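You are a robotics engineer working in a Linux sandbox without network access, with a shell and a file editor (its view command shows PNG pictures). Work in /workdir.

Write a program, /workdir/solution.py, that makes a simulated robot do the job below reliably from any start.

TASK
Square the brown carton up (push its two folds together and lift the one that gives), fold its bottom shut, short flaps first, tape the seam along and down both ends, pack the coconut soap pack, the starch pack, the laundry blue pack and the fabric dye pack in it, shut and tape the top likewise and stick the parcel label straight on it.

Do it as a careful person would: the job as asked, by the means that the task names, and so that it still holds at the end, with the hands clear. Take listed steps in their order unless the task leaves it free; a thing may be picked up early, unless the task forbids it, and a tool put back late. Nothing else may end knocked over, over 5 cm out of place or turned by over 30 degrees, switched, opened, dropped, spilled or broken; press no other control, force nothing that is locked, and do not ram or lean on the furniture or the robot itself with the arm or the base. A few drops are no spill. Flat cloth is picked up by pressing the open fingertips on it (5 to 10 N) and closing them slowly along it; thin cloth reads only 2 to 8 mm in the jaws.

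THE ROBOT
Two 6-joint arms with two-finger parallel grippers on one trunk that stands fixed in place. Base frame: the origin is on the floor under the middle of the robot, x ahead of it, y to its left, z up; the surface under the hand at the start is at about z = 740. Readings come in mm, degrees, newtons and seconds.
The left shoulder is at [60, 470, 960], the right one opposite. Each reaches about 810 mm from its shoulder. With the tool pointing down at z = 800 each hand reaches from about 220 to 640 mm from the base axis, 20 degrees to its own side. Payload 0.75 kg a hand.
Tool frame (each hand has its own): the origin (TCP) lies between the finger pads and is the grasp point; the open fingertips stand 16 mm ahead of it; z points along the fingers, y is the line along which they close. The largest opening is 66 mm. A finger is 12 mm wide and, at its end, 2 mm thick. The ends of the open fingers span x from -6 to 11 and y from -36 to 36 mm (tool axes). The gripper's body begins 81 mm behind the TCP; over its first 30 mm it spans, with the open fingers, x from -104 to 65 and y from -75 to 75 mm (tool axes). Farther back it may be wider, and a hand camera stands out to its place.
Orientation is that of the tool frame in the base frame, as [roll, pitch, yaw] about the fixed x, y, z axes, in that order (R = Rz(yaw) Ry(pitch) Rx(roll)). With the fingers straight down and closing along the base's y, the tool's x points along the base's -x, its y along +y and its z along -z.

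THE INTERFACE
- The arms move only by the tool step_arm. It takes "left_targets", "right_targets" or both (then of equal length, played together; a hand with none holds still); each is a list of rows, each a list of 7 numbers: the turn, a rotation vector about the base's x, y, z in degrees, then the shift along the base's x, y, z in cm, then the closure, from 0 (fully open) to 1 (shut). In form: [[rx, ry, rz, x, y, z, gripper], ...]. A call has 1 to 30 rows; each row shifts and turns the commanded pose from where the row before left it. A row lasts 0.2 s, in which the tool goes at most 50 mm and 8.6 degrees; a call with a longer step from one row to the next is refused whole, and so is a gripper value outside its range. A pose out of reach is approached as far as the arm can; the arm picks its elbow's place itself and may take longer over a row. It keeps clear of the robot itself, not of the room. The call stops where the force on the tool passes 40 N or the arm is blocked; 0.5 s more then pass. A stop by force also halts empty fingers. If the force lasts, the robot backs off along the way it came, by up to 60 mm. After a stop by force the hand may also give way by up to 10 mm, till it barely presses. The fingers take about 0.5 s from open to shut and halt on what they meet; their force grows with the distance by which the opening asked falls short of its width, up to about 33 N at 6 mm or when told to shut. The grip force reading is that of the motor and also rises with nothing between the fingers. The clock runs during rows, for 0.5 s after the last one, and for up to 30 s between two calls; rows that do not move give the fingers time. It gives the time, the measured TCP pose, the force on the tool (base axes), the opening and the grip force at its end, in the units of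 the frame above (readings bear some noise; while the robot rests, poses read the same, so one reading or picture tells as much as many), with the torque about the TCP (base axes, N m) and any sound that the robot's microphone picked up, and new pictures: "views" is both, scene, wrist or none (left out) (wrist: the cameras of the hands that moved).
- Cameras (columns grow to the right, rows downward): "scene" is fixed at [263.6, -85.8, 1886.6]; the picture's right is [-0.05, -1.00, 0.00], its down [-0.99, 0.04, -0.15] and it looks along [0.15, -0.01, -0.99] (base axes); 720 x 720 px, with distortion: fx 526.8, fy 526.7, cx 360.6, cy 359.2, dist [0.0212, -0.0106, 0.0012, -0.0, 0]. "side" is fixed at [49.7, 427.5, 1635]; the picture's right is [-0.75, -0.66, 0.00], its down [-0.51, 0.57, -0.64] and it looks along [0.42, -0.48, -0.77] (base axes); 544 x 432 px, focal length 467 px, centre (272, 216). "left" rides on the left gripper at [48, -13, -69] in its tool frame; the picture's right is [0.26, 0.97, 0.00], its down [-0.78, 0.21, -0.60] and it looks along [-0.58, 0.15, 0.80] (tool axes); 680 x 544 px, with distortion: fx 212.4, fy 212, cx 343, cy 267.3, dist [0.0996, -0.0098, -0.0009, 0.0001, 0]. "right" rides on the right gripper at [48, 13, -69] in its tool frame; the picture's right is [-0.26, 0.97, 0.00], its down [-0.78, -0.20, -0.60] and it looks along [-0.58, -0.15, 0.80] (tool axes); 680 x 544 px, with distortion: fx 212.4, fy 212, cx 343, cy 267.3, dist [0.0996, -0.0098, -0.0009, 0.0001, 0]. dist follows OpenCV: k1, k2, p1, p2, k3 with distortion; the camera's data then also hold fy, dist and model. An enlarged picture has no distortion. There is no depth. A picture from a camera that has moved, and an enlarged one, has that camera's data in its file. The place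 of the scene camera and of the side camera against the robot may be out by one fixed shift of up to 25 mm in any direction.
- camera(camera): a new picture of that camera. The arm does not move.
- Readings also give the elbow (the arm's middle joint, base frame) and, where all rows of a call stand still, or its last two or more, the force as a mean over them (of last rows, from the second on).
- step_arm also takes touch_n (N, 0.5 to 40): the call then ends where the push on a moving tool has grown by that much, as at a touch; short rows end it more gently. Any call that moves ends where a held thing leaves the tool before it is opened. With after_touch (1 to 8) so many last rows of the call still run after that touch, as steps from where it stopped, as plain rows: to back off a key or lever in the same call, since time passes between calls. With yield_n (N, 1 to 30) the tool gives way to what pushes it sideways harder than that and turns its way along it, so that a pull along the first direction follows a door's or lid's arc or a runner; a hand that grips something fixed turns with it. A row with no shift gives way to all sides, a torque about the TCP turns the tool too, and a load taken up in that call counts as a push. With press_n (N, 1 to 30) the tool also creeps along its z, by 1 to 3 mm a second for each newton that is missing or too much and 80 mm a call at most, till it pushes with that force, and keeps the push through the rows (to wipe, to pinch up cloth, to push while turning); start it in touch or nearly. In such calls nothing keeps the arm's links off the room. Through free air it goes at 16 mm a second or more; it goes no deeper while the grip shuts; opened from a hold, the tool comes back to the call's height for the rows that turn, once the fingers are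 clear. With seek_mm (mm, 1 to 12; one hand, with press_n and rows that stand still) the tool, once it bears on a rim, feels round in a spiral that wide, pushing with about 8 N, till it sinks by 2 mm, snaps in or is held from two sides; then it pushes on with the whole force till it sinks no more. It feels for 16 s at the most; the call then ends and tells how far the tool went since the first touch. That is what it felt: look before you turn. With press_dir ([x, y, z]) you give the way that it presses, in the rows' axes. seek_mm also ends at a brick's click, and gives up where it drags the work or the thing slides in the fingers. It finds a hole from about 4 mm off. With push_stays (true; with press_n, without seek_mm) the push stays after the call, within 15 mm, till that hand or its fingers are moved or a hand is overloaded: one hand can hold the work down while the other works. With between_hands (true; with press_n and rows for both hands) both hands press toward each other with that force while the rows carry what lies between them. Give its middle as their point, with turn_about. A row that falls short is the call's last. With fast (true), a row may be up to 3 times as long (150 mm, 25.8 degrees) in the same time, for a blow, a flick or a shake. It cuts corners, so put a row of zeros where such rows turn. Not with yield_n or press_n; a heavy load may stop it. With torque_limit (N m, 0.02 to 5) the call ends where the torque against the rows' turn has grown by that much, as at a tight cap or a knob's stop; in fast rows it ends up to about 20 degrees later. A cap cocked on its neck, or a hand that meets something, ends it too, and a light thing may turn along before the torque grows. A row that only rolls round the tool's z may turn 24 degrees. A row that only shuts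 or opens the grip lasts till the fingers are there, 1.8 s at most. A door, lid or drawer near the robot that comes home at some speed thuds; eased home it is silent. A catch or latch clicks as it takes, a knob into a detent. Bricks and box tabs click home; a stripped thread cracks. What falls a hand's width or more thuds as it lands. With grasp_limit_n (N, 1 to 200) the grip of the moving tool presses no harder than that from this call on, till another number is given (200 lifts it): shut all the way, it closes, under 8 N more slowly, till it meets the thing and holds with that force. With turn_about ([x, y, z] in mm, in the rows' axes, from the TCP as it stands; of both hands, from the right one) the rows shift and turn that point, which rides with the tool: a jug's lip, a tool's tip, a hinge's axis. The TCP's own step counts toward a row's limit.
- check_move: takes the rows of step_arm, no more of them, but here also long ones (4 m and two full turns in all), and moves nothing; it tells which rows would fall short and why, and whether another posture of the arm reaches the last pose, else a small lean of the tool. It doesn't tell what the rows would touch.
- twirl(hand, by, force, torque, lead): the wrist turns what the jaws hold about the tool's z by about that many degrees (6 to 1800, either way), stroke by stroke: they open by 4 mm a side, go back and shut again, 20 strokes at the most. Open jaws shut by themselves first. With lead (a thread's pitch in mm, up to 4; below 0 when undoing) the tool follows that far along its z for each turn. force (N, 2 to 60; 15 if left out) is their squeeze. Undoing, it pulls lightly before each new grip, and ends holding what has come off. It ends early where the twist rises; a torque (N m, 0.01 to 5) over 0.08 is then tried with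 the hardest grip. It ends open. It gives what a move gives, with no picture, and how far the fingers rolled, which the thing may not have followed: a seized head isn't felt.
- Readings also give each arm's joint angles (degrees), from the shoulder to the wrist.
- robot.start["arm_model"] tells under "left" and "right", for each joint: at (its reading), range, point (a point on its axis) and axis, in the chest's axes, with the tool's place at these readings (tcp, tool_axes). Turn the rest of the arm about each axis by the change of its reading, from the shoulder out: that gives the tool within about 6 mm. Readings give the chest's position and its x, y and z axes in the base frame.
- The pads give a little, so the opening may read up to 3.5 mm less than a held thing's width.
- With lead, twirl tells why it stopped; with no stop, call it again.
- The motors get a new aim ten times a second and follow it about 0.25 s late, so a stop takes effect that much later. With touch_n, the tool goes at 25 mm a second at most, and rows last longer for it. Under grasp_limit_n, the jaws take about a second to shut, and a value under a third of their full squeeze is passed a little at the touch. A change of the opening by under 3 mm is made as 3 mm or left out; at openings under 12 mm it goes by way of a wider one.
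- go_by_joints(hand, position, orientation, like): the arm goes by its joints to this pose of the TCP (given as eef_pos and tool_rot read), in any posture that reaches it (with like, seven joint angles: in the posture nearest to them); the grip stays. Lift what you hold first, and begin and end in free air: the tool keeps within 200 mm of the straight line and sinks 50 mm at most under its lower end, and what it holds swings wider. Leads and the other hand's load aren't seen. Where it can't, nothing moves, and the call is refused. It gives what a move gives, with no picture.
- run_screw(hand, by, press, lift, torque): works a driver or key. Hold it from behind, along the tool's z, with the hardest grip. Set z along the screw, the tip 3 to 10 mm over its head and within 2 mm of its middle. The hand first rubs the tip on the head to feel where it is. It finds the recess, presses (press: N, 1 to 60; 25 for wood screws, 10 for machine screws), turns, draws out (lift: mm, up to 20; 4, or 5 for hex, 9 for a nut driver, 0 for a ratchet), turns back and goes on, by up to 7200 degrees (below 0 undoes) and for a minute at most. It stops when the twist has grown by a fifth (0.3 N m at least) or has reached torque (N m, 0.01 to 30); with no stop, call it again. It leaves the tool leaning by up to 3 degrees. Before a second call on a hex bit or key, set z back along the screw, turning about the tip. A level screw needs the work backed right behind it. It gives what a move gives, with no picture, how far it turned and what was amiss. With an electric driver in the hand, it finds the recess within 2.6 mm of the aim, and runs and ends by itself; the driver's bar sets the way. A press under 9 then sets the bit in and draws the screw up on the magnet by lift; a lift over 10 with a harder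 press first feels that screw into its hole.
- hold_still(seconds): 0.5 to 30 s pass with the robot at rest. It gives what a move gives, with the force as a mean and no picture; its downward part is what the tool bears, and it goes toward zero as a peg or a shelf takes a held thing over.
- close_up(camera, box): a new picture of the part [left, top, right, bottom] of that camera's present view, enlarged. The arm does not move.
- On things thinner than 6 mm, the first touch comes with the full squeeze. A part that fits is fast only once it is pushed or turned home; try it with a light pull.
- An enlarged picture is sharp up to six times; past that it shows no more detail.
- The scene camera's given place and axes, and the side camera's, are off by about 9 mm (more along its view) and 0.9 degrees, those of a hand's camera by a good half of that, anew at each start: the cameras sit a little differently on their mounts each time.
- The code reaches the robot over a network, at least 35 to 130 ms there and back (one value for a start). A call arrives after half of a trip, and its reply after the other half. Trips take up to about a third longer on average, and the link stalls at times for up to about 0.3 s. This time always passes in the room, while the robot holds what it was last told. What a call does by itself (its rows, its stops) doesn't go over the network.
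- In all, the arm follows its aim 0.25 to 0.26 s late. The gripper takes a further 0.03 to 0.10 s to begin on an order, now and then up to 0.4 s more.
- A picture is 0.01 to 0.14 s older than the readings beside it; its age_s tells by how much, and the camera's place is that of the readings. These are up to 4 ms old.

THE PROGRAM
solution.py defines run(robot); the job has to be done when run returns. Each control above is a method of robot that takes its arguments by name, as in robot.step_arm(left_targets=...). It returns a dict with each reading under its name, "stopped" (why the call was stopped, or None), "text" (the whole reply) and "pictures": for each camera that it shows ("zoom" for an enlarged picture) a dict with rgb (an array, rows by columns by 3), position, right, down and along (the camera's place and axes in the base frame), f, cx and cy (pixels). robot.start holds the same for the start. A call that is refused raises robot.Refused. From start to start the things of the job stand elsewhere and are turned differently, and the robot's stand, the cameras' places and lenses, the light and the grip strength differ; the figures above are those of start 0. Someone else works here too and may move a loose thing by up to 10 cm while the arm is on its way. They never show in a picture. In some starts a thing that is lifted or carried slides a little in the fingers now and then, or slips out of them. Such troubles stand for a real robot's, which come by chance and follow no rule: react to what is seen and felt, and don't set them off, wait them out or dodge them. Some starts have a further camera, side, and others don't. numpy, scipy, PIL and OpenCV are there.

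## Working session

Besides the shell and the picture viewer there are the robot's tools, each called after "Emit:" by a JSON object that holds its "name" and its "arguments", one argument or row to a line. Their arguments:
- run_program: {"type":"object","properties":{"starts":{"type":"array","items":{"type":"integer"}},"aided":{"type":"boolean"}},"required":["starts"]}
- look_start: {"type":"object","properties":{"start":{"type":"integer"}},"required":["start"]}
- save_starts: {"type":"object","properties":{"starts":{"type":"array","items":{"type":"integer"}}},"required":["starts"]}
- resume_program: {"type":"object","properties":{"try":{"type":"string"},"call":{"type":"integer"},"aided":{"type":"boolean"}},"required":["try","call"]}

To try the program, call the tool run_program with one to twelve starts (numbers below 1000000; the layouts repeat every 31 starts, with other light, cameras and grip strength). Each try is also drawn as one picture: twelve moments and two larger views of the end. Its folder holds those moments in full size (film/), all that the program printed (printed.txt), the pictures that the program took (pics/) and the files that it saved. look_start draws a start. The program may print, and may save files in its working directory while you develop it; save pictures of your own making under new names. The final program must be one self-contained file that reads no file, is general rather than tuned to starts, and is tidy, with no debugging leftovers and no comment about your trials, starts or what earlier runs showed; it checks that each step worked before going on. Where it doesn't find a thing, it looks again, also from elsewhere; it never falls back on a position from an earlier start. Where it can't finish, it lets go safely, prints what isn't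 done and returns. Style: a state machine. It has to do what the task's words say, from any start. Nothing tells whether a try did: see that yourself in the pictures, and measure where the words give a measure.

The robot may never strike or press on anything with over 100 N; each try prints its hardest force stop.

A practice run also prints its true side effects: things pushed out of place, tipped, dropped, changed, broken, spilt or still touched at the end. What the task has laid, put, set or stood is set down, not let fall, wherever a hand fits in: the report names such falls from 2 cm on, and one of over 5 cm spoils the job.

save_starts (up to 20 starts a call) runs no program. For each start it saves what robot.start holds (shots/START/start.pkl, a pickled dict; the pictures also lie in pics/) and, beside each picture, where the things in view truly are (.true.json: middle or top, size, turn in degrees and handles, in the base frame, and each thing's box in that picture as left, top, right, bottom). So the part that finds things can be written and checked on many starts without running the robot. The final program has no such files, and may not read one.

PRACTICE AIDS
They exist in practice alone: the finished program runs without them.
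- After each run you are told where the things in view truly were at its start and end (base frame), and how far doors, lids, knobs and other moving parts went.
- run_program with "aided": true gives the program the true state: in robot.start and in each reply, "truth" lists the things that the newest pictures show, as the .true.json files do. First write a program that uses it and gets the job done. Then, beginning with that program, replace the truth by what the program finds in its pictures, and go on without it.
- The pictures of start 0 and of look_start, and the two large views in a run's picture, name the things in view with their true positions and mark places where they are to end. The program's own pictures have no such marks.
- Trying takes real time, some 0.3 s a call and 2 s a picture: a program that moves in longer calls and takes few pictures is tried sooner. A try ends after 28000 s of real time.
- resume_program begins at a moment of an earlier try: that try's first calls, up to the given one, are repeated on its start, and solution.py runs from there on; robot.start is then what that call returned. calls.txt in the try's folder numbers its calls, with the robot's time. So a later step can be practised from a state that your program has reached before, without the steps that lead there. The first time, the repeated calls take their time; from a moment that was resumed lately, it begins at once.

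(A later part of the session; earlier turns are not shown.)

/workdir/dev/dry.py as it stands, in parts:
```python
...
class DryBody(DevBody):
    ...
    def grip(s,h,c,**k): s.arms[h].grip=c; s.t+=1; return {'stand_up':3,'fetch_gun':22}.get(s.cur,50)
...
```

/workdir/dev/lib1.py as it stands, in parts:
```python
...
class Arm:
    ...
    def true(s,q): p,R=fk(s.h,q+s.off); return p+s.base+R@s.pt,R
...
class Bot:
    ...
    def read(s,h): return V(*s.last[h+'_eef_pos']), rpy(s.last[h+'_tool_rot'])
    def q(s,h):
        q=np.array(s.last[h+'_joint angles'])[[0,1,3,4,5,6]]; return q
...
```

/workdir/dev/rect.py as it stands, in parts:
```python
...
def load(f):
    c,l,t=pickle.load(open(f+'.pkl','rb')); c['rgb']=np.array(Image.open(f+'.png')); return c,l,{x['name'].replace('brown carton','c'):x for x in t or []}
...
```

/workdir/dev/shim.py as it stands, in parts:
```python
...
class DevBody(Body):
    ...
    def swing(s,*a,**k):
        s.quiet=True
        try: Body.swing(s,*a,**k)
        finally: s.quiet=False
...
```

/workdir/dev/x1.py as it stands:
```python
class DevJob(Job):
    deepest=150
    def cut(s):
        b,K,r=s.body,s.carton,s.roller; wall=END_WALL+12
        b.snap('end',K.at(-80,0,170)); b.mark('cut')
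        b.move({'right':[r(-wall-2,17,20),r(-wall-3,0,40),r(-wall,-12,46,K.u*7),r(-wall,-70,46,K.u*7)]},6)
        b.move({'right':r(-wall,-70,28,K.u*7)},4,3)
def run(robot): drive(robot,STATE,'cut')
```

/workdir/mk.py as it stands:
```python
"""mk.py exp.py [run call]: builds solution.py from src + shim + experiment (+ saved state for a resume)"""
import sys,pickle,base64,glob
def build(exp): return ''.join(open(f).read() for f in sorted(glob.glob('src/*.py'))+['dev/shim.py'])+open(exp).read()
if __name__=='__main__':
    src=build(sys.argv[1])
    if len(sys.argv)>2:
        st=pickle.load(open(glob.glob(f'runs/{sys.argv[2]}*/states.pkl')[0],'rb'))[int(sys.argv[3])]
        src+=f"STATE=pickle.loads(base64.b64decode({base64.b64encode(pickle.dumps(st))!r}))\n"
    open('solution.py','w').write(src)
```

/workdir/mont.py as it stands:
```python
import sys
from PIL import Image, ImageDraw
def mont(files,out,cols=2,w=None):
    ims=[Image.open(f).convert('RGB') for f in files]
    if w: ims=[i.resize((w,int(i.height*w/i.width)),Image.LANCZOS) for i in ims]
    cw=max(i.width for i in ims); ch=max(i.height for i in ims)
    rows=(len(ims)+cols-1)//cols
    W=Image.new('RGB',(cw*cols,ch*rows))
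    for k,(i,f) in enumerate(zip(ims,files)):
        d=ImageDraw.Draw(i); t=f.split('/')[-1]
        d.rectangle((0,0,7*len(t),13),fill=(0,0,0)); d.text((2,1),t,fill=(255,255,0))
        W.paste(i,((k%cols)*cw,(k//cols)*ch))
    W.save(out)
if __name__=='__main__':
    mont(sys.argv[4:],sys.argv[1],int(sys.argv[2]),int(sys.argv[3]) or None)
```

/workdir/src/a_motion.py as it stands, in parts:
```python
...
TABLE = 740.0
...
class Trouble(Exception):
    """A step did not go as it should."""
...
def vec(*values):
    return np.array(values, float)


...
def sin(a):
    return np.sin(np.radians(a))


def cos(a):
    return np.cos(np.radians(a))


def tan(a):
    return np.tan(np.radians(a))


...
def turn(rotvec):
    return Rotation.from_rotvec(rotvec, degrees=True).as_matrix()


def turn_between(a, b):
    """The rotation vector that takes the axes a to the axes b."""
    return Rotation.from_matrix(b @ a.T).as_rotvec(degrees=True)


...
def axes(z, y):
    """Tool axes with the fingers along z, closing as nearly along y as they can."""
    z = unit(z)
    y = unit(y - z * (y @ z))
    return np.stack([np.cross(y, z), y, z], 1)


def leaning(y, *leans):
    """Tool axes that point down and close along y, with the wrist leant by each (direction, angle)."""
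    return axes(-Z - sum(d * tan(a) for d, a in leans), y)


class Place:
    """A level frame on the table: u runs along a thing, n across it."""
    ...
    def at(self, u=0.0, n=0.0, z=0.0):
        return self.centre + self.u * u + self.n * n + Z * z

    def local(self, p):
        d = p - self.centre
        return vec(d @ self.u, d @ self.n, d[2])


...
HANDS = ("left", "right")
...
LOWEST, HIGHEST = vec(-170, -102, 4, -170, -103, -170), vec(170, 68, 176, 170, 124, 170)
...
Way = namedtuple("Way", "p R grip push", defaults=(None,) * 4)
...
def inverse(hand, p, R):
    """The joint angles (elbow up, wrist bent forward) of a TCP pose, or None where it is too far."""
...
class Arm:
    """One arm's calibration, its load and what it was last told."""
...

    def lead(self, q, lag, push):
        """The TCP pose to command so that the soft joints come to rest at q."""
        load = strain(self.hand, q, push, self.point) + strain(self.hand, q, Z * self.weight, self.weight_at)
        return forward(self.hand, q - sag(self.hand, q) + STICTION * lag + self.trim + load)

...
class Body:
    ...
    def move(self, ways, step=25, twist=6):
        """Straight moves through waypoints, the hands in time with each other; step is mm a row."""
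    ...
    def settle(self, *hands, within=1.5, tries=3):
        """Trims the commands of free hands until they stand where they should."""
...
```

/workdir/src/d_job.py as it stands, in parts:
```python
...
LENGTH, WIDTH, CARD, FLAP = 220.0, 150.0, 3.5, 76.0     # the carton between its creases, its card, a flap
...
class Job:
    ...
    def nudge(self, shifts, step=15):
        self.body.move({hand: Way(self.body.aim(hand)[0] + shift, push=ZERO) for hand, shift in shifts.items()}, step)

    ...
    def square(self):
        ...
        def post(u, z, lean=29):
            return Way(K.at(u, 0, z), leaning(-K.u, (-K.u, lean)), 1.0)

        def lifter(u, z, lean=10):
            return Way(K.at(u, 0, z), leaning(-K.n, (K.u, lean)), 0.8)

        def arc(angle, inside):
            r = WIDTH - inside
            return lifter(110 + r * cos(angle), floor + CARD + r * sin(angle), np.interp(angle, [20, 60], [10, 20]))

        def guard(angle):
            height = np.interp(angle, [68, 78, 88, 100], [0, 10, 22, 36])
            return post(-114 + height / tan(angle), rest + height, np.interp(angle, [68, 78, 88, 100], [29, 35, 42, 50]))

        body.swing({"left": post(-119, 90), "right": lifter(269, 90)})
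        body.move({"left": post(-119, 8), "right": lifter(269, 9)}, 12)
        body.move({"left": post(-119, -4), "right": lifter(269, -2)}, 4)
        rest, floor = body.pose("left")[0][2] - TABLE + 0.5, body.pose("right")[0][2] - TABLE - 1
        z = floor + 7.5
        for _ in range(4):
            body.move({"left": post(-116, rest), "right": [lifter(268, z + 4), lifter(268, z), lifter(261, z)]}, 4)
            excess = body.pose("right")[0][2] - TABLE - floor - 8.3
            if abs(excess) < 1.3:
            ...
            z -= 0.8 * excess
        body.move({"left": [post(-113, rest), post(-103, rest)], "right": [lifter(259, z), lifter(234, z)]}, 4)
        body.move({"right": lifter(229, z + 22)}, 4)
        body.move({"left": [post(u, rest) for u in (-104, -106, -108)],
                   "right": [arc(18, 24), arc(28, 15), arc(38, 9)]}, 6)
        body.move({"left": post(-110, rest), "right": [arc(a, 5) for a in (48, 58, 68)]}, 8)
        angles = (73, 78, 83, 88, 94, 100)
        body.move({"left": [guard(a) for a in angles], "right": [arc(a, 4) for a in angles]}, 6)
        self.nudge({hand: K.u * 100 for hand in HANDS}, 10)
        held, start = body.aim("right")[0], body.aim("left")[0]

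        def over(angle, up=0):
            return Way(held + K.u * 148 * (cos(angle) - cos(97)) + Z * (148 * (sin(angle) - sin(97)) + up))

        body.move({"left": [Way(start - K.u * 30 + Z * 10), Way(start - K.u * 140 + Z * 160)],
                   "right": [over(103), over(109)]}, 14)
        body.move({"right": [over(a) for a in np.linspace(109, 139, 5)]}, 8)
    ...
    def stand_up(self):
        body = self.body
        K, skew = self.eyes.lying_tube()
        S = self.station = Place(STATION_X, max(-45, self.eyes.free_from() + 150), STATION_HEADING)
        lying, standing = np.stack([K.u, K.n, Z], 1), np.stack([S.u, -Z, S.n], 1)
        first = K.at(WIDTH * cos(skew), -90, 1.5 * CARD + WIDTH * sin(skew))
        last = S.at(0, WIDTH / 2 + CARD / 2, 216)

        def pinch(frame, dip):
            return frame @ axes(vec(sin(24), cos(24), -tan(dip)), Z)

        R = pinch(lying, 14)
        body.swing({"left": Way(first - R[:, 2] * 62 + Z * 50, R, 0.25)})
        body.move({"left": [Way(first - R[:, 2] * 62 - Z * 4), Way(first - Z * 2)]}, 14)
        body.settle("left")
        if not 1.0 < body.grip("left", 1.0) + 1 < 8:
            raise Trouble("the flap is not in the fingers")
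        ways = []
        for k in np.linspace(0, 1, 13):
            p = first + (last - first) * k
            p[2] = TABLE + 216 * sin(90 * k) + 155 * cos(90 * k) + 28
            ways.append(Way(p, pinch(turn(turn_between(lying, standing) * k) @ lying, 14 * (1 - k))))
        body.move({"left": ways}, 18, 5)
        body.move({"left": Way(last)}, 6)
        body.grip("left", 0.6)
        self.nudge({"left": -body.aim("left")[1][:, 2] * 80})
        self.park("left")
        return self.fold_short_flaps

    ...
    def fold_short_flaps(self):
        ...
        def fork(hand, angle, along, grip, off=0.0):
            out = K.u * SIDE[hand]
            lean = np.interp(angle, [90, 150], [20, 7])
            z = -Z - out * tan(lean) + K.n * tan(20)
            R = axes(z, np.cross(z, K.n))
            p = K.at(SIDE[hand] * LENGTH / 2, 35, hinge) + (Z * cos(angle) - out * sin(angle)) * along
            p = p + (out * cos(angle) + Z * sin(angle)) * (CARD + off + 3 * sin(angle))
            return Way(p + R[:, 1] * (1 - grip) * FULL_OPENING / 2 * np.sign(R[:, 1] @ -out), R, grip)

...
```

```bash
cd /workdir; cat dev/dry.py; cat show.sh; cat dev/cal4.py; cat dev/cal1.py; ls runs | tail -5; ls shots/0 shots/0/pics
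```

```text
"""dry run of all motions for a range of layouts: reach, joint margins, arm-arm clearance"""
import sys; sys.path.insert(0,'.')
import mk
exec(mk.build(sys.argv[1])); DRY=True; DRYLOG=[]
def segd(a,b,c,d):
    t=np.linspace(0,1,9)[:,None]; P=a+(b-a)*t; Q=c+(d-c)*t; return np.linalg.norm(P[:,None]-Q[None],axis=2).min()
def caps(b,h,q):
    a=b.arms[h]; e,w,R,_=links(h,q); p=w+R[:,2]*HAND; T=lambda *v:p+R@vec(*v)
    C=[(T(0,0,10),T(0,0,-40),10),(T(0,-25,-70),T(0,25,-70),22),(T(0,-58,-100),T(0,58,-100),21),(T(0,0,-110),w,35),(T(-88,0,-115),T(-50,0,-130),25),(T(50,0,-80),T(50,0,-85),20),(w,e,30)]
    if a.weight>3:
        G=R@b.job.gun_axes; g=lambda *v:p+G@(vec(*v)-GUN_GRIP); C+=[(g(-50,0,0),g(65,0,0),20),(g(137,27,0),g(137,27,0),58),(g(235,-33,-15),g(235,-33,15),13)]
    return C
class DryBody(DevBody):
    def joints(s,h): return s.arms[h].aim
    def wait(s,t): s.t+=t
    def opening(s,h): return 0
    def grip(s,h,c,**k): s.arms[h].grip=c; s.t+=1; return {'stand_up':3,'fetch_gun':22}.get(s.cur,50)
    def play(s,paths):
        N=len(next(iter(paths.values()))); s.t+=N*.2+.7; s.sounds=['rip']; st=s.stat.setdefault(s.cur,dict(reach=0,marg=999,q5=99,gap=999,low=999))
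        for i in range(N):
            for h,P in paths.items():
                a=s.arms[h]; a.aim,a.grip,a.push=P[i]; q=a.aim
                st['reach']=max(st['reach'],np.linalg.norm(links(h,q)[1]-SHOULDER[h])); st['marg']=min(st['marg'],(q-LOWEST).min(),(HIGHEST-q).min()); st['q5']=min(st['q5'],q[4])
            if i%3==0 or i==N-1:
                A,B=[caps(s,h,s.arms[h].aim) for h in HANDS]; st['gap']=min(st['gap'],min(segd(a,b,c,d)-r-r2 for a,b,r in A for c,d,r2 in B))
                st['low']=min(st['low'],*[p[2]-r-(TABLE if p[0]-r>175 else 834) for a,b,r in A[2:]+B[2:] for p in (a,b)])
    def mark(s,n): s.cur=n
class DryEyes:
    def __init__(s,b,L): s.b=b; s.L=L
    def flat_carton(s): return Place(*s.L['c'])
    def free_from(s): return s.L['gun'][1]+64
    def lying_tube(s): K=s.flat_carton(); return Place(*K.at(95)[:2],K.heading),83
    def standing_carton(s,*a): return s.b.job.station
    def lying_gun(s): g=s.L['gun']; return Place(*Place(*g).at(-93.7,-17.3)[:2],g[2])
    def gun_in_hand(s,j,fix=True): pass
    def __getattr__(s,k): return lambda *a,**kw: DRYHOOK[k](s,*a,**kw)
DRYHOOK={}
LAY=[dict(c=(427,-72,-73),gun=(450,-410,10),packs=(527,257,144),lab=(459,-578,-97)),dict(c=(390,-56,-103),gun=(455,-390,7),packs=(577,243,-35),lab=(397,-621,-67)),
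 dict(c=(497,38,-121),gun=(500,-300,-10),packs=(619,355,38),lab=(420,-494,-68)),dict(c=(436,77,-101),gun=(495,-274,14),packs=(500,410,-178),lab=(406,-469,-73)),
 dict(c=(395,128,-65),gun=(450,-186,0),packs=(530,467,-170),lab=(415,-413,-104)),dict(c=(475,11,-94),gun=(426,-321,-10),packs=(413,285,84),lab=(526,-507,-119))]
if len(sys.argv)>2: exec(sys.argv[2])
ALL={}
for i,L in enumerate(LAY):
    b=DryBody.__new__(DryBody); b.arms={h:Arm(h) for h in HANDS}; b.t=0; b.stat={}; b.sounds=[]; job=b.job=DevJob(b,DryEyes(b,L))
    for h,a in b.arms.items(): a.aim=a.solve(vec(350,-450*SIDE[h],1080),leaning(Y))
    step=job.square
    try:
        while step: b.mark(step.__name__); b.cur=step.__name__; step=step()
    except Trouble as e: print(i,b.cur,job.face,e)
    for k,v in b.stat.items():
        A=ALL.setdefault(k,{})
        for n,x in v.items():
            if n not in A or (x>A[n][0] if n=='reach' else x<A[n][0]): A[n]=(x,i)
print('t',b.t)
for k,v in ALL.items(): print(k,*[f'{n} {x:.0f}({i})' for n,(x,i) in v.items()])
# show.sh start [cols] [width] : log and montage of the latest run of that start
R=$(ls -d /workdir/runs/*_start$1 | sort | tail -1); date +%T; echo $R; cat $R/log.txt; tail -3 $R/printed.txt | cut -c1-300; python3 /workdir/mont.py /workdir/v/s$1.png ${2:-4} ${3:-400} $R/p[0-9]*.png
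import sys,pickle; sys.path.insert(0,'dev')
from cal1 import *
def grav(h,q):
    s=SG[h]; B=Rz(s*q[0]); F=B@Ry(q[1]+q[2]); R=fk(h,q)[1]
    return np.sin(np.radians(q[1]+A1)),np.sin(np.radians(q[1]+q[2])),R[:,2]@B[:,0],s*np.cross(R[:,2],-Z)@F[:,2],np.cross(R[:,2],-Z)@(F@Rz(s*q[3]))[:,1]
out=pickle.load(open('v/cal.pkl','rb'))
def rv(x): return Rot.from_rotvec(x,degrees=True).as_matrix()
for (run,h),L in out.items():
    Q=[ik(h,p,R,q) for c,p,R,q,*_ in L]; G=[grav(h,q) for q in Q]
    t=load(f'runs/{run}/zoom')[2]['c']; O=V(*t['centre']); O[2]=752; B=Rz(t['yaw']); O=O+B[:,0]*75
    D=pickle.load(open(f'runs/{run}/D.pkl','rb')); k0=1 if h=='left' else 18
    S=[np.sign(D[k0+k][h][2]-D[k0+k-1][h][2]) for k in range(16)]
    def errs(x):
        E=[]
        for (c,p,R,q,y,n,m,e,cov,obs),q,g,s in zip(L,Q,G,S):
            dq=x[:6]+V(0,x[12]*g[0]+x[13]*g[1]+x[14]*g[2],x[15]*g[1]+x[16]*g[2],x[17]*g[3],x[18]*g[4],0)+x[28:34]*q/90+x[34:40]*s
            p2,R2=fk(h,q+dq); Rb=rv(x[22:25]); p2=SH[h]+x[19:22]+Rb@(p2-SH[h]); R2=Rb@R2
            pc=p2+R2@(R.T@(c['position']-p)+x[6:9]); dR=R2@rv(x[9:12])@R.T
            d=moved(c,np.r_[pc-c['position'],Rot.from_matrix(dR).as_rotvec(degrees=True)])
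            P,tg,nn=[a[::3] for a in obs]; P=O+(((P-O)@B)*[1+x[25]/100,1+x[26]/100,1])@B.T
            E.append(((project(d,P)-tg)*nn).sum(1)+x[27])
        return np.concatenate(E)
    r12=list(range(12))+[19,20,21]
    for nm,idx in (('noscale',r12),('shift',r12+[25,26,27]),('base',r12+[25,26,27,22,23]),('flex',r12+[25,26,27,*range(12,19)]),('gain',r12+[25,26,27,*range(28,34)]),('bl',r12+[25,26,27,*range(34,40)])):
        idx=list(idx); sd=np.r_[[3]*6,[4]*3,[.6]*3,[2]*7,[25]*3,[2]*3,[10]*3,[2]*12][idx]
        def full(z): x=np.zeros(40); x[idx]=z; return x
        r=least_squares(lambda z:np.r_[errs(full(z)),z/sd],np.zeros(len(idx)),loss='soft_l1')
        E=errs(full(r.x)); print(run[4:],h[0],nm,'rms %.2f'%E.std(),r.x[12:].round(2))
        if nm in('shift',): print('      off',r.x[:6],'cam',r.x[6:12])
import sys,pickle; sys.path.insert(0,'dev')
from rect import *
from scipy.optimize import least_squares
from scipy.ndimage import map_coordinates, gaussian_filter
np.set_printoptions(precision=2,suppress=True,linewidth=170)
# flat carton edges (u,w,z) rel. to front wall centre; direction such that card lies on the left seen from above
def flat_edges():
    zl=lambda u:7+ (u+110)/150*5.5
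    E=[]
    for s in (1,-1):
        L=[((256,125.5,12.5),(43,125.5,12.5)),((37,122,12.5),(-106,122,7.2)),((-106,122,7.2),(-106,50,7.2)),((256,52,12.5),(256,125.5,12.5)),((43,122,12.5),(43,54,12.5)),((37,52,12.5),(37,120,12.5))]
        for a,b in L:
            a=V(*a)*[1,s,1]; b=V(*b)*[1,s,1]; E.append((a,b) if s>0 else (b,a))
    E+=[(V(-110,45,5),V(-110,-45,5)),(V(260,-48,11),V(260,48,11))]
    return E
def feat(rgb):
    o=cv2.GaussianBlur(rgb.astype('f4'),(0,0),.7); return np.clip((o[...,0]-o[...,2])/120,0,1)*1.0, o.sum(2)/3
def moved(c,x):
    R=Rot.from_rotvec(x[3:],degrees=True).as_matrix(); d=dict(c); d['position']=c['position']+x[:3]
    for k in ('right','down','along'): d[k]=R@c[k]
    return d
def fit(c,O,B,show=None):
    F,G=feat(c['rgb']); P=[];T=[]
    for a,b in flat_edges():
        n=int(np.linalg.norm(b-a)/6)
        for f in (np.arange(n)+.5)/n: P.append(O+B@(a+(b-a)*f)); T.append(B@unit(b-a))
    P=np.array(P);T=np.array(T); x=np.zeros(6); H,W=F.shape
    for rng in (35,25,12,6,3,3):
        d=moved(c,x); uv=project(d,P); t=project(d,P+T)-uv; t/=np.linalg.norm(t,axis=1)[:,None]; n=np.c_[-t[:,1],t[:,0]]
        ok=((P-d['position'])@d['along']>50)&(uv[:,0]>3)&(uv[:,0]<W-3)&(uv[:,1]>3)&(uv[:,1]<H-3)
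        s=np.arange(-rng-3,rng+3.01,.25); Q=uv[:,None]+s[None,:,None]*n[:,None]
        f=map_coordinates(F,[Q[...,1],Q[...,0]],order=1,mode='nearest'); g=map_coordinates(G,[Q[...,1],Q[...,0]],order=1,mode='nearest')
        gr=f[:,:-8]-f[:,8:]; sm=s[4:-4]; gr=gr*(np.abs(sm)<=rng); k=gr.argmax(1); i=np.arange(len(k))
        ok&=(gr[i,k]>.1)&(g[i,np.minimum(k+14,len(s)-1)]>42)
        tgt=uv+sm[k][:,None]*n
        res=lambda x:np.r_[((project(moved(c,x),P[ok])-tgt[ok])*n[ok]).sum(1),x[:3]/(15 if rng<10 else 3),x[3:]/5]
        r=least_squares(res,x,loss='cauchy',f_scale=max(.5,rng/8)); x=r.x
    e=res(x)[:-6]; cov=np.linalg.inv(r.jac.T@r.jac)
    if show:
        im=cv2.resize(c['rgb'],None,fx=1,fy=1).copy()
        for q in project(c,P): cv2.circle(im,tuple(int(v) for v in np.clip(q,-9,999)),1,(255,0,0),-1)
        for q,o in zip(project(moved(c,x),P),ok): cv2.circle(im,tuple(int(v) for v in np.clip(q+.5,-9,999)),1,(0,255,0) if o else (0,0,255),-1)
        Image.fromarray(im).save(show)
    return x,(np.abs(e)<1).sum(),ok.sum(),np.median(np.abs(e)),cov,(P[ok][np.abs(e)<1.5],tgt[ok][np.abs(e)<1.5],n[ok][np.abs(e)<1.5])
if __name__=='__main__':
  out={}
  for run in ('008_start0','008_start4','008_start15'):
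    for h in SH:
        out[run,h]=[]
        for k in range(16):
            c,l,t=load(f'runs/{run}/{h}{k:02d}'); O=V(*t['c']['centre']); O[2]=740; B=Rz(t['c']['yaw'])
            x,n,m,e,cov,obs=fit(c,O,B,f'v/f{h}{k:02d}.png' if run=='008_start0' else None); p=V(*l[h+'_eef_pos']); R=rpy(l[h+'_tool_rot'])
            dR=Rot.from_rotvec(x[3:],degrees=True).as_matrix(); dp=c['position']+x[:3]+dR@(p-c['position'])-p
            q=np.array(l[h+'_joint angles'])[[0,1,3,4,5,6]]; del c['rgb']; out[run,h].append((c,p,R,q,x,n,m,e,cov,obs))
            if run=='008_start4': print(h[0],k,q.round().astype(int),'dp',dp.round(1),'rot(tool)',(R.T@x[3:]).round(1),n,m,'%.2f'%e,'sd',np.sqrt(np.diag(cov))[[2,3]].round(1))
  pickle.dump(out,open('v/cal.pkl','wb'))
028_start15
029_start15
030_start15
031_start15
032_start15
shots/0:
pics
start.pkl

shots/0/pics:
000_left.json
000_left.png
000_left.true.json
000_right.json
000_right.png
000_right.true.json
000_scene.json
000_scene.png
000_scene.true.json
000_side.json
000_side.png
000_side.true.json
```

View /workdir/start0/pics/000_scene.png

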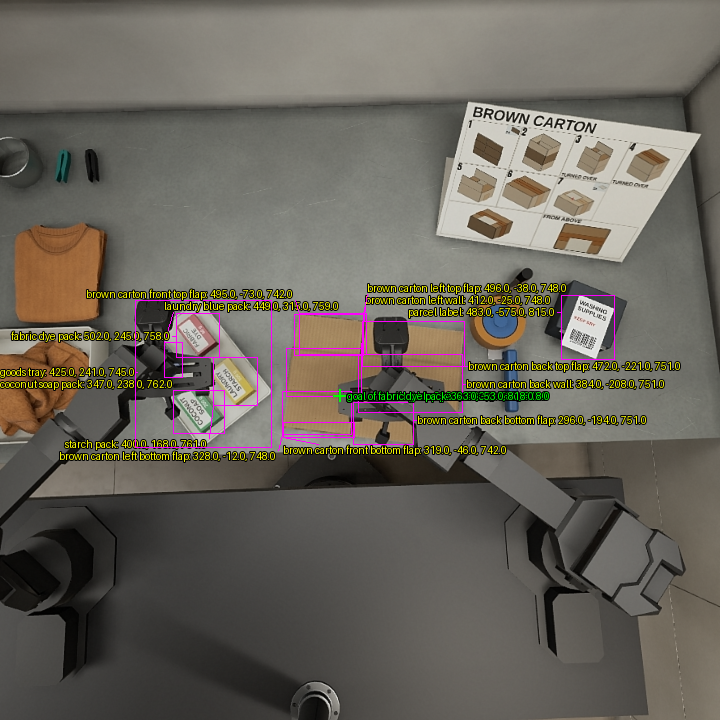

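```bash
cd /workdir; python3 - <<'E'
import json,pickle
L=[]
for s in range(31):
    t=json.load(open(f'shots/{s}/pics/000_scene.true.json'))
    t=t if isinstance(t,list) else t.get('things',t)
    d={x['name']:x for x in t}
    if s==0: print([ (k,list(v)) for k,v in d.items()][:3], list(d))
    g=lambda n:(d[n]['centre'][0],d[n]['centre'][1],d[n].get('yaw'))
    try:
        L.append(dict(c=g('brown carton'),gun=g('blue tape gun'),lab=g('parcel label'),packs={k.split()[-2]:g(k) for k in d if k.endswith(' pack')},tray=[g(k) for k in d if 'tray' in k]))
    except KeyError as e: print(s,e); L.append(None)
pickle.dump(L,open('dev/layouts.pkl','wb'))
for i,l in enumerate(L):
    if l: print(i,*[tuple(int(v) for v in l[k]) for k in ('c','gun','lab')],[tuple(int(v) for v in t) for t in l['tray']],len(l['packs']))
E
```

```text
[('brown carton', ['name', 'centre', 'size', 'yaw', 'tilt', 'foot_top_z']), ('coconut soap pack', ['name', 'centre', 'size', 'yaw', 'tilt', 'foot_top_z', 'box']), ('brown carton inside', ['name', 'top', 'size', 'yaw'])] ['brown carton', 'coconut soap pack', 'brown carton inside', 'starch pack', 'laundry blue pack', 'fabric dye pack', 'parcel label', 'goods tray', 'brown carton back bottom flap', 'brown carton back wall', 'brown carton front bottom flap', 'brown carton left bottom flap', 'brown carton left wall', 'brown carton back top flap', 'brown carton front top flap', 'brown carton left top flap']
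0 'blue tape gun'
1 'blue tape gun'
3 'blue tape gun'
4 'blue tape gun'
5 'blue tape gun'
6 'blue tape gun'
7 'blue tape gun'
8 'blue tape gun'
10 'blue tape gun'
11 'blue tape gun'
12 'blue tape gun'
13 'blue tape gun'
15 'blue tape gun'
16 'blue tape gun'
17 'blue tape gun'
20 'blue tape gun'
21 'blue tape gun'
22 'blue tape gun'
23 'blue tape gun'
26 'blue tape gun'
29 'blue tape gun'
30 'blue tape gun'
2 (475, 11, -94) (487, -321, -10) (526, -507, -119) [(540, 343, -6)] 4
9 (430, 148, -87) (426, -200, -4) (411, -402, -83) [(489, 451, -180)] 4
14 (446, 140, -90) (451, -215, 0) (420, -372, -90) [] 4
18 (467, 72, -87) (473, -254, 1) (532, -427, -95) [] 4
19 (427, -65, -98) (431, -407, -3) (484, -558, -89) [] 4
24 (390, -56, -103) (455, -390, 7) (397, -621, -67) [] 4
25 (395, 128, -65) (450, -186, 0) (415, -413, -104) [(530, 467, 100)] 4
27 (496, 90, -90) (501, -265, 0) (470, -422, -90) [(520, 366, -13)] 4
28 (436, 77, -101) (495, -274, 14) (406, -469, -73) [(500, 410, 92)] 4
```

```bash
cd /workdir; python3 - <<'E'
import json,pickle,glob
L=[]
for s in range(31):
    d={}
    for f in glob.glob(f'shots/{s}/pics/*.true.json'):
        t=json.load(open(f)); t=t if isinstance(t,list) else t.get('things',t)
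        d.update({x['name']:x for x in t})
    g=lambda n:(d[n]['centre'][0],d[n]['centre'][1],d[n].get('yaw')) if n in d else None
    l=dict(c=g('brown carton'),gun=g('blue tape gun'),lab=g('parcel label'),packs={k.split()[-2]:g(k) for k in d if k.endswith(' pack')},tray=g('goods tray'))
    print(s,*[tuple(int(v) for v in l[k]) if l[k] else None for k in ('c','gun','lab','tray')],len(l['packs']))
    if l['gun'] is None: l['gun']=(460,l['c'][1]-335,0)
    if l['lab'] is None: l['lab']=(460,l['c'][1]-520,-90)
    L.append(l)
pickle.dump(L,open('dev/layouts.pkl','wb'))
E
```

```text
0 (407, -59, -99) None (483, -575, -115) (425, 241, -53) 4
1 (471, -69, -98) None (486, -620, -89) (514, 257, 125) 4
2 (475, 11, -94) (487, -321, -10) (526, -507, -119) (540, 343, -6) 4
3 (416, -8, -86) None (451, -530, -75) None 4
4 (446, 40, -90) None (420, -472, -90) (572, 336, -35) 4
5 (453, 85, -94) None (483, -486, -70) (513, 367, 117) 4
6 (423, 54, -92) None (380, -461, -112) (509, 353, -96) 4
7 (472, 19, -84) None (477, -470, -85) (463, 350, -154) 4
8 (421, 91, -83) None (378, -420, -84) (524, 339, 100) 4
9 (430, 148, -87) (426, -200, -4) (411, -402, -83) (489, 451, -180) 4
10 (446, 90, -90) None (420, -422, -90) (438, 393, 72) 4
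11 (497, 38, -121) None (420, -494, -68) (619, 355, -52) 4
12 (427, -72, -73) None (459, -578, -97) None 4
13 (423, 9, -109) None (391, -489, -90) (483, 267, 91) 4
14 (446, 140, -90) (451, -215, 0) (420, -372, -90) None 4
15 (446, -10, -90) None (420, -522, -90) (455, 274, -124) 4
16 (407, -42, -92) None (371, -566, -100) (545, 285, 37) 4
17 (414, -10, -83) None (448, -511, -88) (461, 284, 37) 4
18 (467, 72, -87) (473, -254, 1) (532, -427, -95) None 4
19 (427, -65, -98) (431, -407, -3) (484, -558, -89) None 4
20 (425, 113, -79) None (427, -404, -76) (537, 419, 157) 4
21 (418, -16, -96) None (396, -535, -100) (413, 285, 37) 4
22 (395, 77, -95) None (354, -454, -69) (472, 409, 13) 4
23 (425, 93, -76) None (485, -436, -87) None 4
24 (390, -56, -103) (455, -390, 7) (397, -621, -67) None 4
25 (395, 128, -65) (450, -186, 0) (415, -413, -104) (530, 467, 100) 4
26 (446, -10, -90) None (401, -515, -98) (413, 272, -152) 4
27 (496, 90, -90) (501, -265, 0) (470, -422, -90) (520, 366, -13) 4
28 (436, 77, -101) (495, -274, 14) (406, -469, -73) (500, 410, 92) 4
29 (446, 40, -90) None (420, -472, -90) (497, 380, -100) 4
30 (472, 40, -88) None (445, -459, -103) (555, 357, 52) 4
```

```bash
cd /workdir; python3 - <<'E'
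import re
p='src/a_motion.py'; s=open(p).read()
s=s.replace('''    def lead(self, q, lag, push):''','''    def leeway(self, ways):
        """How far the arm stays from its limits along these waypoints; below zero where it can't follow them."""
        path = [inverse(self.hand, way.p - self.shift - way.R @ self.point, way.R) for way in ways]
        if any(q is None for q in path):
            return -100.0
        path = np.array(path) - self.offset
        if len(path) > 1 and np.abs(np.diff(path, axis=0)).max() > 100:
            return -100.0
        return min((path - LOWEST).min(), (HIGHEST - path).min(), path[:, 2].min() - 18, path[:, 4].min() - 8)

    def choose(self, options, plan, enough=8):
        """The first option whose waypoints the arm follows with ease, or else the easiest."""
        return max(options, key=lambda option: min(self.leeway(plan(option)), enough))

    def lead(self, q, lag, push):''')
open(p,'w').write(s)
p='dev/dry.py'; s=open(p).read()
s=re.sub(r'LAY=\[.*?\]\nif',"LAY=pickle.load(open('dev/layouts.pkl','rb'))\nif",s,flags=re.S)
open(p,'w').write(s)
E
cat > /tmp/t1.py <<'E'
import sys; sys.path.insert(0,'.')
import mk
exec(mk.build('dev/x1.py'))
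LAY=pickle.load(open('dev/layouts.pkl','rb'))
for hand in HANDS:
  for sy in (1,-1):
    for ya in (-24,-12,0,12,24):
      for dip in (14,):
        res=[]
        for L in LAY:
            K0=Place(*L['c']); K=Place(*K0.at(95)[:2],K0.heading); skew=83
            S=Place(STATION_X,max(-45,L['gun'][1]+64+150),STATION_HEADING)
            lying, standing = np.stack([K.u, K.n, Z], 1), np.stack([S.u, -Z, S.n], 1)
            first = K.at(WIDTH * cos(skew), -90, 1.5 * CARD + WIDTH * sin(skew)); last = S.at(0, WIDTH / 2 + CARD / 2, 216)
            pinch=lambda frame,dip: frame @ axes(vec(sin(ya), cos(ya), -tan(dip)), Z*sy)
            R=pinch(lying,dip); ways=[Way(first - R[:, 2] * 62 + Z * 50, R),Way(first,R)]
            for k in np.linspace(0, 1, 13):
                p = first + (last - first) * k
                p[2] = TABLE + 216 * sin(90 * k) + 155 * cos(90 * k) + 28
                ways.append(Way(p, pinch(turn(turn_between(lying, standing) * k) @ lying, dip * (1 - k))))
            ways.append(Way(last-ways[-1].R[:,2]*80,ways[-1].R))
            res.append(Arm(hand).leeway(ways))
        print(hand,sy,ya,dip,''.join('#' if r>8 else '+' if r>2 else '.' for r in res))
E
python3 /tmp/t1.py
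```

```text
left 1 -24 14 ...............................
left 1 -12 14 ...............................
left 1 0 14 ...............................
left 1 12 14 .....+..###...#.....#..#.#.....
left 1 24 14 ###########..##################
left -1 -24 14 ...............................
left -1 -12 14 ...............................
left -1 0 14 ...............................
left -1 12 14 ...............................
left -1 24 14 ...............................
right 1 -24 14 ...............................
right 1 -12 14 ...............................
right 1 0 14 ...............................
right 1 12 14 ...............................
right 1 24 14 ...............................
right -1 -24 14 ...............................
right -1 -12 14 ...............................
right -1 0 14 ...............................
right -1 12 14 ...............................
right -1 24 14 ...............................
```

```bash
cd /workdir; cat > /tmp/t1.py <<'E'
import sys; sys.path.insert(0,'.')
import mk
exec(mk.build('dev/x1.py'))
LAY=pickle.load(open('dev/layouts.pkl','rb'))
hand='left'; sy=1
for ya in (18,24,28):
  for off in (0,-20,-40):
      for dip in (14,22,30):
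        res=[]
        for i,L in enumerate(LAY):
            K0=Place(*L['c']); K=Place(*K0.at(np.interp(L['c'][1],[-70,130],[55,130])-5)[:2],K0.heading); skew=83
            S=Place(STATION_X,max(-45,L['gun'][1]+64+150),STATION_HEADING)
            lying, standing = np.stack([K.u, K.n, Z], 1), np.stack([S.u, -Z, S.n], 1)
            first = K.at(WIDTH * cos(skew)+off, -90, 1.5 * CARD + WIDTH * sin(skew)); last = S.at(off, WIDTH / 2 + CARD / 2, 216)
            pinch=lambda frame,dip: frame @ axes(vec(sin(ya), cos(ya), -tan(dip)), Z*sy)
            R=pinch(lying,dip); ways=[Way(first - R[:, 2] * 62 + Z * 50, R),Way(first - R[:, 2] * 62 , R),Way(first,R)]
            for k in np.linspace(0, 1, 13):
                p = first + (last - first) * k
                p[2] = TABLE + 216 * sin(90 * k) + 155 * cos(90 * k) + 28
                ways.append(Way(p, pinch(turn(turn_between(lying, standing) * k) @ lying, dip * (1 - k))))
            ways.append(Way(last-ways[-1].R[:,2]*80,ways[-1].R))
            res.append(Arm(hand).leeway(ways))
            if i==11 and ya==24 and off==0 and dip==14:
                for w in ways[:7]: print(inverse(hand,w.p-w.R[:,2]*16,w.R))
        print(ya,off,dip,''.join('#' if r>8 else '+' if r>2 else '.' for r in res))
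E
python3 /tmp/t1.py
```

```text
18 0 14 ############.##################
18 0 22 ###########+.##################
18 0 30 ###########+.##################
18 -20 14 ###########+.##################
18 -20 22 ###########+.##################
18 -20 30 ###########..##################
18 -40 14 ###########..##################
18 -40 22 ###########+.##################
18 -40 30 ###########..##################
[  60.     9.9  131.4 -172.1   37.5   84.9]
[  60.    18.9  132.4 -173.5   47.4   86.8]
[  59.1   27.9  118.8 -174.1   42.8   86.7]
[  59.1   23.3  118.8 -173.5   38.2   85.9]
[  59.8   18.7  116.6 -164.2   29.3   85.7]
[  60.4   15.2  113.3 -148.8   21.2   78.8]
[  60.6   13.   109.1 -121.    15.6   59. ]
24 0 14 ###########..##################
24 0 22 ###########..##################
24 0 30 ###########..##################
24 -20 14 ###########..##################
24 -20 22 ###########..##################
24 -20 30 ###########..##################
24 -40 14 ###########.+##################
24 -40 22 ###########.+##################
24 -40 30 ###########.###################
28 0 14 ###########..##################
28 0 22 ###########..##################
28 0 30 ###########..##################
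28 -20 14 ###########.+##################
28 -20 22 ###########.+##################
28 -20 30 ###########.+##################
28 -40 14 ###########.###################
28 -40 22 ###########.###################
28 -40 30 ###########.###################
```

```bash
cd /workdir; python3 - <<'E'
p='src/d_job.py'; s=open(p).read()
s=s.replace("R = axes(z, np.cross(z, K.n))","R = axes(z, np.cross(K.n, z))")
a=s.index("        first = K.at(WIDTH * cos(skew), -90"); b=s.index('        body.grip("left", 0.6)')
s=s[:a]+'''
        def plan(option):
            slant, aside = option
            first = K.at(WIDTH * cos(skew) + aside, -90, 1.5 * CARD + WIDTH * sin(skew))
            last = S.at(aside, WIDTH / 2 + CARD / 2, 216)
            ways = []
            for k in np.linspace(0, 1, 13):
                p = first + (last - first) * k
                p[2] = TABLE + 216 * sin(90 * k) + 155 * cos(90 * k) + 28
                frame = turn(turn_between(lying, standing) * k) @ lying
                ways.append(Way(p, frame @ axes(vec(sin(slant), cos(slant), -tan(14 * (1 - k))), Z)))
            R, back = ways[0].R, first - ways[0].R[:, 2] * 62
            return [Way(back + Z * 50, R, 0.25), Way(back - Z * 4, R), Way(first - Z * 2, R), *ways, Way(last, ways[-1].R)]

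        ways = plan(body.arms["left"].choose([(20, 0), (14, 0), (7, 0), (24, -20), (26, -40), (30, -55)], plan))
        body.swing({"left": ways[0]})
        body.move({"left": ways[1:3]}, 14)
        body.settle("left")
        if body.grip("left", 1.0) > 7:
            raise Trouble("the flap is not in the fingers")
        body.move({"left": ways[3:-1]}, 18, 5)
        body.move({"left": ways[-1]}, 6)
'''+s[b:]
s=s.replace('''            return Way(K.at(u, 0, z), leaning(-K.u, (-K.u, lean)), 1.0)
''','''            R = leaning(-K.u, (-K.u, lean))
            return Way(K.at(u, near, z), turn(K.u * back) @ R, 1.0)
''')
s=s.replace("return Way(K.at(u, 0, z), leaning(-K.n, (K.u, lean)), 0.8)","return Way(K.at(u, near, z), leaning(-K.n, (K.u, lean)), 0.8)")
s=s.replace('''        body.swing({"left": post(-119, 90)''','''        for near, back in ((0, 0), (-30, 0), (-35, 10), (-35, 20), (-35, 30)):
            if min(body.arms["left"].leeway([post(-119, 90), post(-119, 0), guard(100)]),
                   body.arms["right"].leeway([lifter(269, 90), lifter(269, 0), arc(100, 4)])) > 8:
                break
        body.swing({"left": post(-119, 90)''')
s=s.replace('''        def guard(angle):''','''        rest = floor = 0.0

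        def guard(angle):''')
s=s.replace("self.nudge({hand: K.u * 100 for hand in HANDS}, 10)","self.nudge({hand: K.u * np.interp(K.centre[1], [-70, 130], [55, 130]) for hand in HANDS}, 10)")
open(p,'w').write(s)
p='dev/dry.py'; s=open(p).read()
s=s.replace("K.at(95)","K.at(np.interp(K.centre[1],[-70,130],[55,130])-5)")
open(p,'w').write(s)
E
time python3 dev/dry.py dev/x1.py
```

```text
0 fetch_gun bottom the right arm can't go straight to [ 432. -409.  748.]
3 fetch_gun bottom the right arm can't go straight to [ 432. -358.  748.]
9 cut bottom the right arm can't go straight to [298. 103. 919.]
14 cut bottom the right arm can't go straight to [298.  88. 919.]
15 fetch_gun bottom the right arm can't go straight to [ 432. -360.  748.]
16 fetch_gun bottom the right arm can't go straight to [ 432. -392.  748.]
17 fetch_gun bottom the right arm can't go straight to [ 432. -360.  748.]
19 fetch_gun bottom the right arm can't go straight to [ 402. -420.  748.]
20 cut bottom the right arm can't go straight to [298.  81. 919.]
21 fetch_gun bottom the right arm can't go straight to [ 432. -366.  748.]
25 square bottom the left arm can't reach [313. 221. 830.]
26 fetch_gun bottom the right arm can't go straight to [ 432. -360.  748.]
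t 170.2
square reach 592(20) marg 10(1) q5 17(12) gap 194(16) low 38(11)
stand_up reach 599(11) marg 14(12) q5 26(11) gap 180(17) low 9(24)
fold_short_flaps reach 600(9) marg 21(9) q5 50(0) gap -1(20) low 179(0)
fold_long_flaps reach 586(9) marg 22(9) q5 30(9) gap 22(10) low 207(8)
fetch_gun reach 418(27) marg 2(13) q5 3(21) gap 488(9) low -16(14)
hold_flaps reach 432(1) marg 37(1) q5 16(9) gap 216(9) low 171(13)
tape reach 565(9) marg 15(28) q5 16(9) gap 15(22) low 106(2)
cut reach 593(23) marg 19(23) q5 53(1) gap 10(10) low 96(10)
real	0m11.139s
user	0m11.271s
sys	0m0.036s
```

```bash
cd /workdir; cat > /tmp/t2.py <<'E'
import sys; sys.path.insert(0,'.')
import mk
exec(mk.build('dev/x1.py'))
a=Arm('right')
R0=leaning(Y,(-X,36.5)); G=R0.T
print('x',R0[:,0]); a.point=G@(GUN_ROLLER-GUN_GRIP)
wall=125.5
for hd in (-80,-72,-65,-58,-30,-20):
  for sx in (370,400):
    out=[]
    for y in (-45,30):
      for top in (179,105.5):
        K=Place(sx,y,hd)
        def r(u,z,tilt): return Way(K.at(u,0,top+z),turn(-K.n*tilt)@np.stack([-Z,K.u,-K.n],1)@G.T)
        W=[r(wall+30,40,-8),r(wall+18,-60,-8),r(wall,-8,-8),r(wall,17,0),r(106,12,10),r(0,12,10),r(-104,12,10),r(-wall,0,40),r(-wall,-70,46),r(-wall,-70,28)]
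        Q=[inverse('right',w.p-w.R@a.point,w.R) for w in W]
        out.append('%4.0f'%a.leeway(W)+ ('(far)' if any(q is None for q in Q) else '(%4.0f %4.0f %2.0f)'%(Q[0][5],Q[1][5],min(q[4] for q in Q))))
    print(hd,sx,*out)
import pickle
print([ (j['range']) for j in pickle.load(open('shots/0/start.pkl','rb'))['arm_model']['right']['joints']] if 0 else pickle.load(open('shots/0/start.pkl','rb'))['arm_model']['right'])
E
python3 /tmp/t2.py
```

```text
x [-0.8  0.  -0.6]
-80 370 -100(far) -100(far) -100(far) -100(far)
-80 400 -100(far) -100(far) -100(far) -100(far)
-72 370 -100(far) -100(far) -100(far) -100(far)
-72 400 -100(far) -100(far) -100(far) -100(far)
-65 370 -100(far) -100(far) -100(far) -100(far)
-65 400 -100(far) -100(far) -100(far) -100(far)
-58 370 -100(far) -100(far) -100(far) -100(far)
-58 400 -100(far) -100(far) -100(far) -100(far)
-30 370 -100( 137  121 31) -100( 125  106 17) -100( 149  133 36) -100( 137  119 23)
-30 400 -100( 140  123 32) -100( 128  110 18) -100( 153  136 37) -100( 140  123 24)
-20 370 -100( 137  119 30) -100( 124  107 17) -100(far) -100( 137  120 22)
-20 400 -100(far) -100( 128  111 17) -100(far) -100(far)
{'at': [51.05, 12.44, 0.0, 76.48, -0.01, 91.76, 50.89], 'range': [[-175.0, 175.0], [-104.0, 70.0], [0.0, 0.0], [2.0, 178.0], [-175.0, 175.0], [-105.0, 126.0], [-175.0, 175.0]], 'point': [[60.0, -470.0, -48.1], [60.0, -470.0, 0.0], [60.0, -470.0, 0.0], [137.2, -374.5, 280.1], [262.9, -219.0, 283.9], [325.7, -141.2, 285.8], [325.0, -142.2, 181.1]], 'axis': [[0.0, 0.0, 1.0], [-0.7777, 0.6286, 0.0], [0.0, 0.0, 0.0], [-0.7777, 0.6286, 0.0], [0.6285, 0.7776, 0.0189], [-0.7777, 0.6286, -0.0002], [-0.0073, -0.0094, -0.9999]], 'slides': [False, False, False, False, False, False, False], 'tcp': [324.4, -143.1, 86.1], 'tool_axes': [[-1.0, -0.0019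, 0.0065], [-0.002, 1.0, -0.0094], [-0.0065, -0.0094, -0.9999]]}
```

```bash
cd /workdir; cat > /tmp/t2.py <<'E'
import sys; sys.path.insert(0,'.')
import mk
exec(mk.build('dev/x1.py'))
a=Arm('right')
wall=125.5
np.set_printoptions(precision=0)
for sg,ln,hd in ((1,36.5,-65),(1,36.5,-44),(1,36.5,-25),(-1,40,-44),(-1,55,-44)):
  R0=leaning(Y*sg,(-X,ln)); G=R0.T; a.point=G@(GUN_ROLLER-GUN_GRIP)
  print(sg,ln,hd)
  for y,top in ((-45,179),(30,105)):
        K=Place(390,y,hd)
        def r(u,z,tilt): return Way(K.at(u,0,top+z),turn(-K.n*tilt)@np.stack([-Z,K.u,-K.n],1)@G.T)
        W=[r(wall+18,-60,-8),r(106,12,10),r(-104,12,10),r(-wall,0,40),r(-wall,-70,46)]
        Q=[inverse('right',w.p-w.R@a.point,w.R) for w in W]
        print('  ',*[q[3:] if q is not None else None for q in Q],[int(np.linalg.norm(w.p-w.R@(a.point+Z*HAND)-SHOULDER['right'])) for w in W])
E
python3 /tmp/t2.py
```

```text
1 36.5 -65
   [   3.   14. -174.] [ -41.   43. -139.] [ -47.   67. -130.] None None [379, 453, 562, 663, 661]
   [-68.   8. -97.] [ -52.   41. -122.] [ -46.   71. -131.] None None [389, 467, 598, 716, 727]
1 36.5 -44
   [ 47.  32. 129.] [ -5.  32. 173.] [ -38.   46. -143.] [ -61.   70. -146.] [ -68.   69. -138.] [456, 470, 502, 559, 549]
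   [ 54.  20. 126.] [ -21.   24. -167.] [ -43.   43. -135.] None None [465, 480, 533, 609, 613]
1 36.5 -25
   [ 49.  52. 121.] [ 28.  40. 132.] [ -12.   32. -177.] [ -66.   48. -141.] [ -81.   50. -125.] [537, 504, 460, 461, 438]
   [ 50.  43. 122.] [ 24.  29. 138.] [ -23.   25. -164.] [ -70.   47. -136.] [ -82.   49. -123.] [548, 513, 484, 504, 499]
-1 40 -44
   [ 40.  36. -44.] [-6. 37. -6.] [-34.  50.  33.] [-58.  75.  30.] [-65.  73.  39.] [467, 481, 514, 571, 561]
   [ 42.  24. -43.] [-18.  30.  10.] [-38.  48.  39.] None None [474, 490, 543, 620, 623]
-1 55 -44
   [ 22.  56. -26.] [-7. 62. -5.] [-22.  74.  21.] None None [516, 532, 564, 621, 610]
   [ 20.  45. -21.] [-13.  55.   5.] [-24.  74.  24.] None None [521, 540, 591, 669, 671]
```

```bash
cd /workdir; cat > /tmp/t3.py <<'E'
import sys; sys.path.insert(0,'.')
import mk
exec(mk.build('dev/x1.py'))
import json,glob
LAY=pickle.load(open('dev/layouts.pkl','rb'))
t=json.load(open('shots/0/pics/000_scene.true.json')); t=t if isinstance(t,list) else t['things']; print([x for x in t if 'tray' in x['name']])
def rect(P,a,b): return np.array([P.at(u,n)[:2] for u in np.linspace(-a,a,25) for n in np.linspace(-b,b,25)])
for i,L in enumerate(LAY):
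    pk=np.array([v[:2] for v in L['packs'].values()]); tr=L['tray']
    if tr is None: tr=(*pk.mean(0),L['packs']['soap'][2]-90)
    T=rect(Place(*tr),95,132.5)
    o=[]
    for y in (-75,-60,-45,-30,0):
        S=Place(390,y,-44); q=np.array([S.local(vec(*p,0))[:2] for p in T]); d=np.abs(q)-[113.5,78.5]
        o.append(int((np.linalg.norm(np.maximum(d,0),axis=1)+np.minimum(d.max(1),0)).min()))
    if o[-1]<40: print(i,int(L['c'][1]),tr,L['packs']['soap'][2],o)
E
python3 /tmp/t3.py
```

```text
[{'name': 'goods tray', 'centre': [425.0, 241.0, 745.0], 'size': [190.0, 265.0, 10.0], 'yaw': -53.0, 'tilt': 0, 'foot_top_z': [740.0, 750.0], 'box': [135, 300, 271, 447]}]
0 -59 (425.0, 241.0, -53.0) 37.0 [28, 16, 5, -4, -26]
13 9 (483.0, 267.0, 91.0) -179.0 [109, 94, 79, 64, 34]
21 -16 (413.0, 285.0, 37.0) 127.0 [81, 71, 60, 49, 27]
26 -10 (413.0, 272.0, -152.0) -62.0 [57, 45, 34, 23, 1]
```

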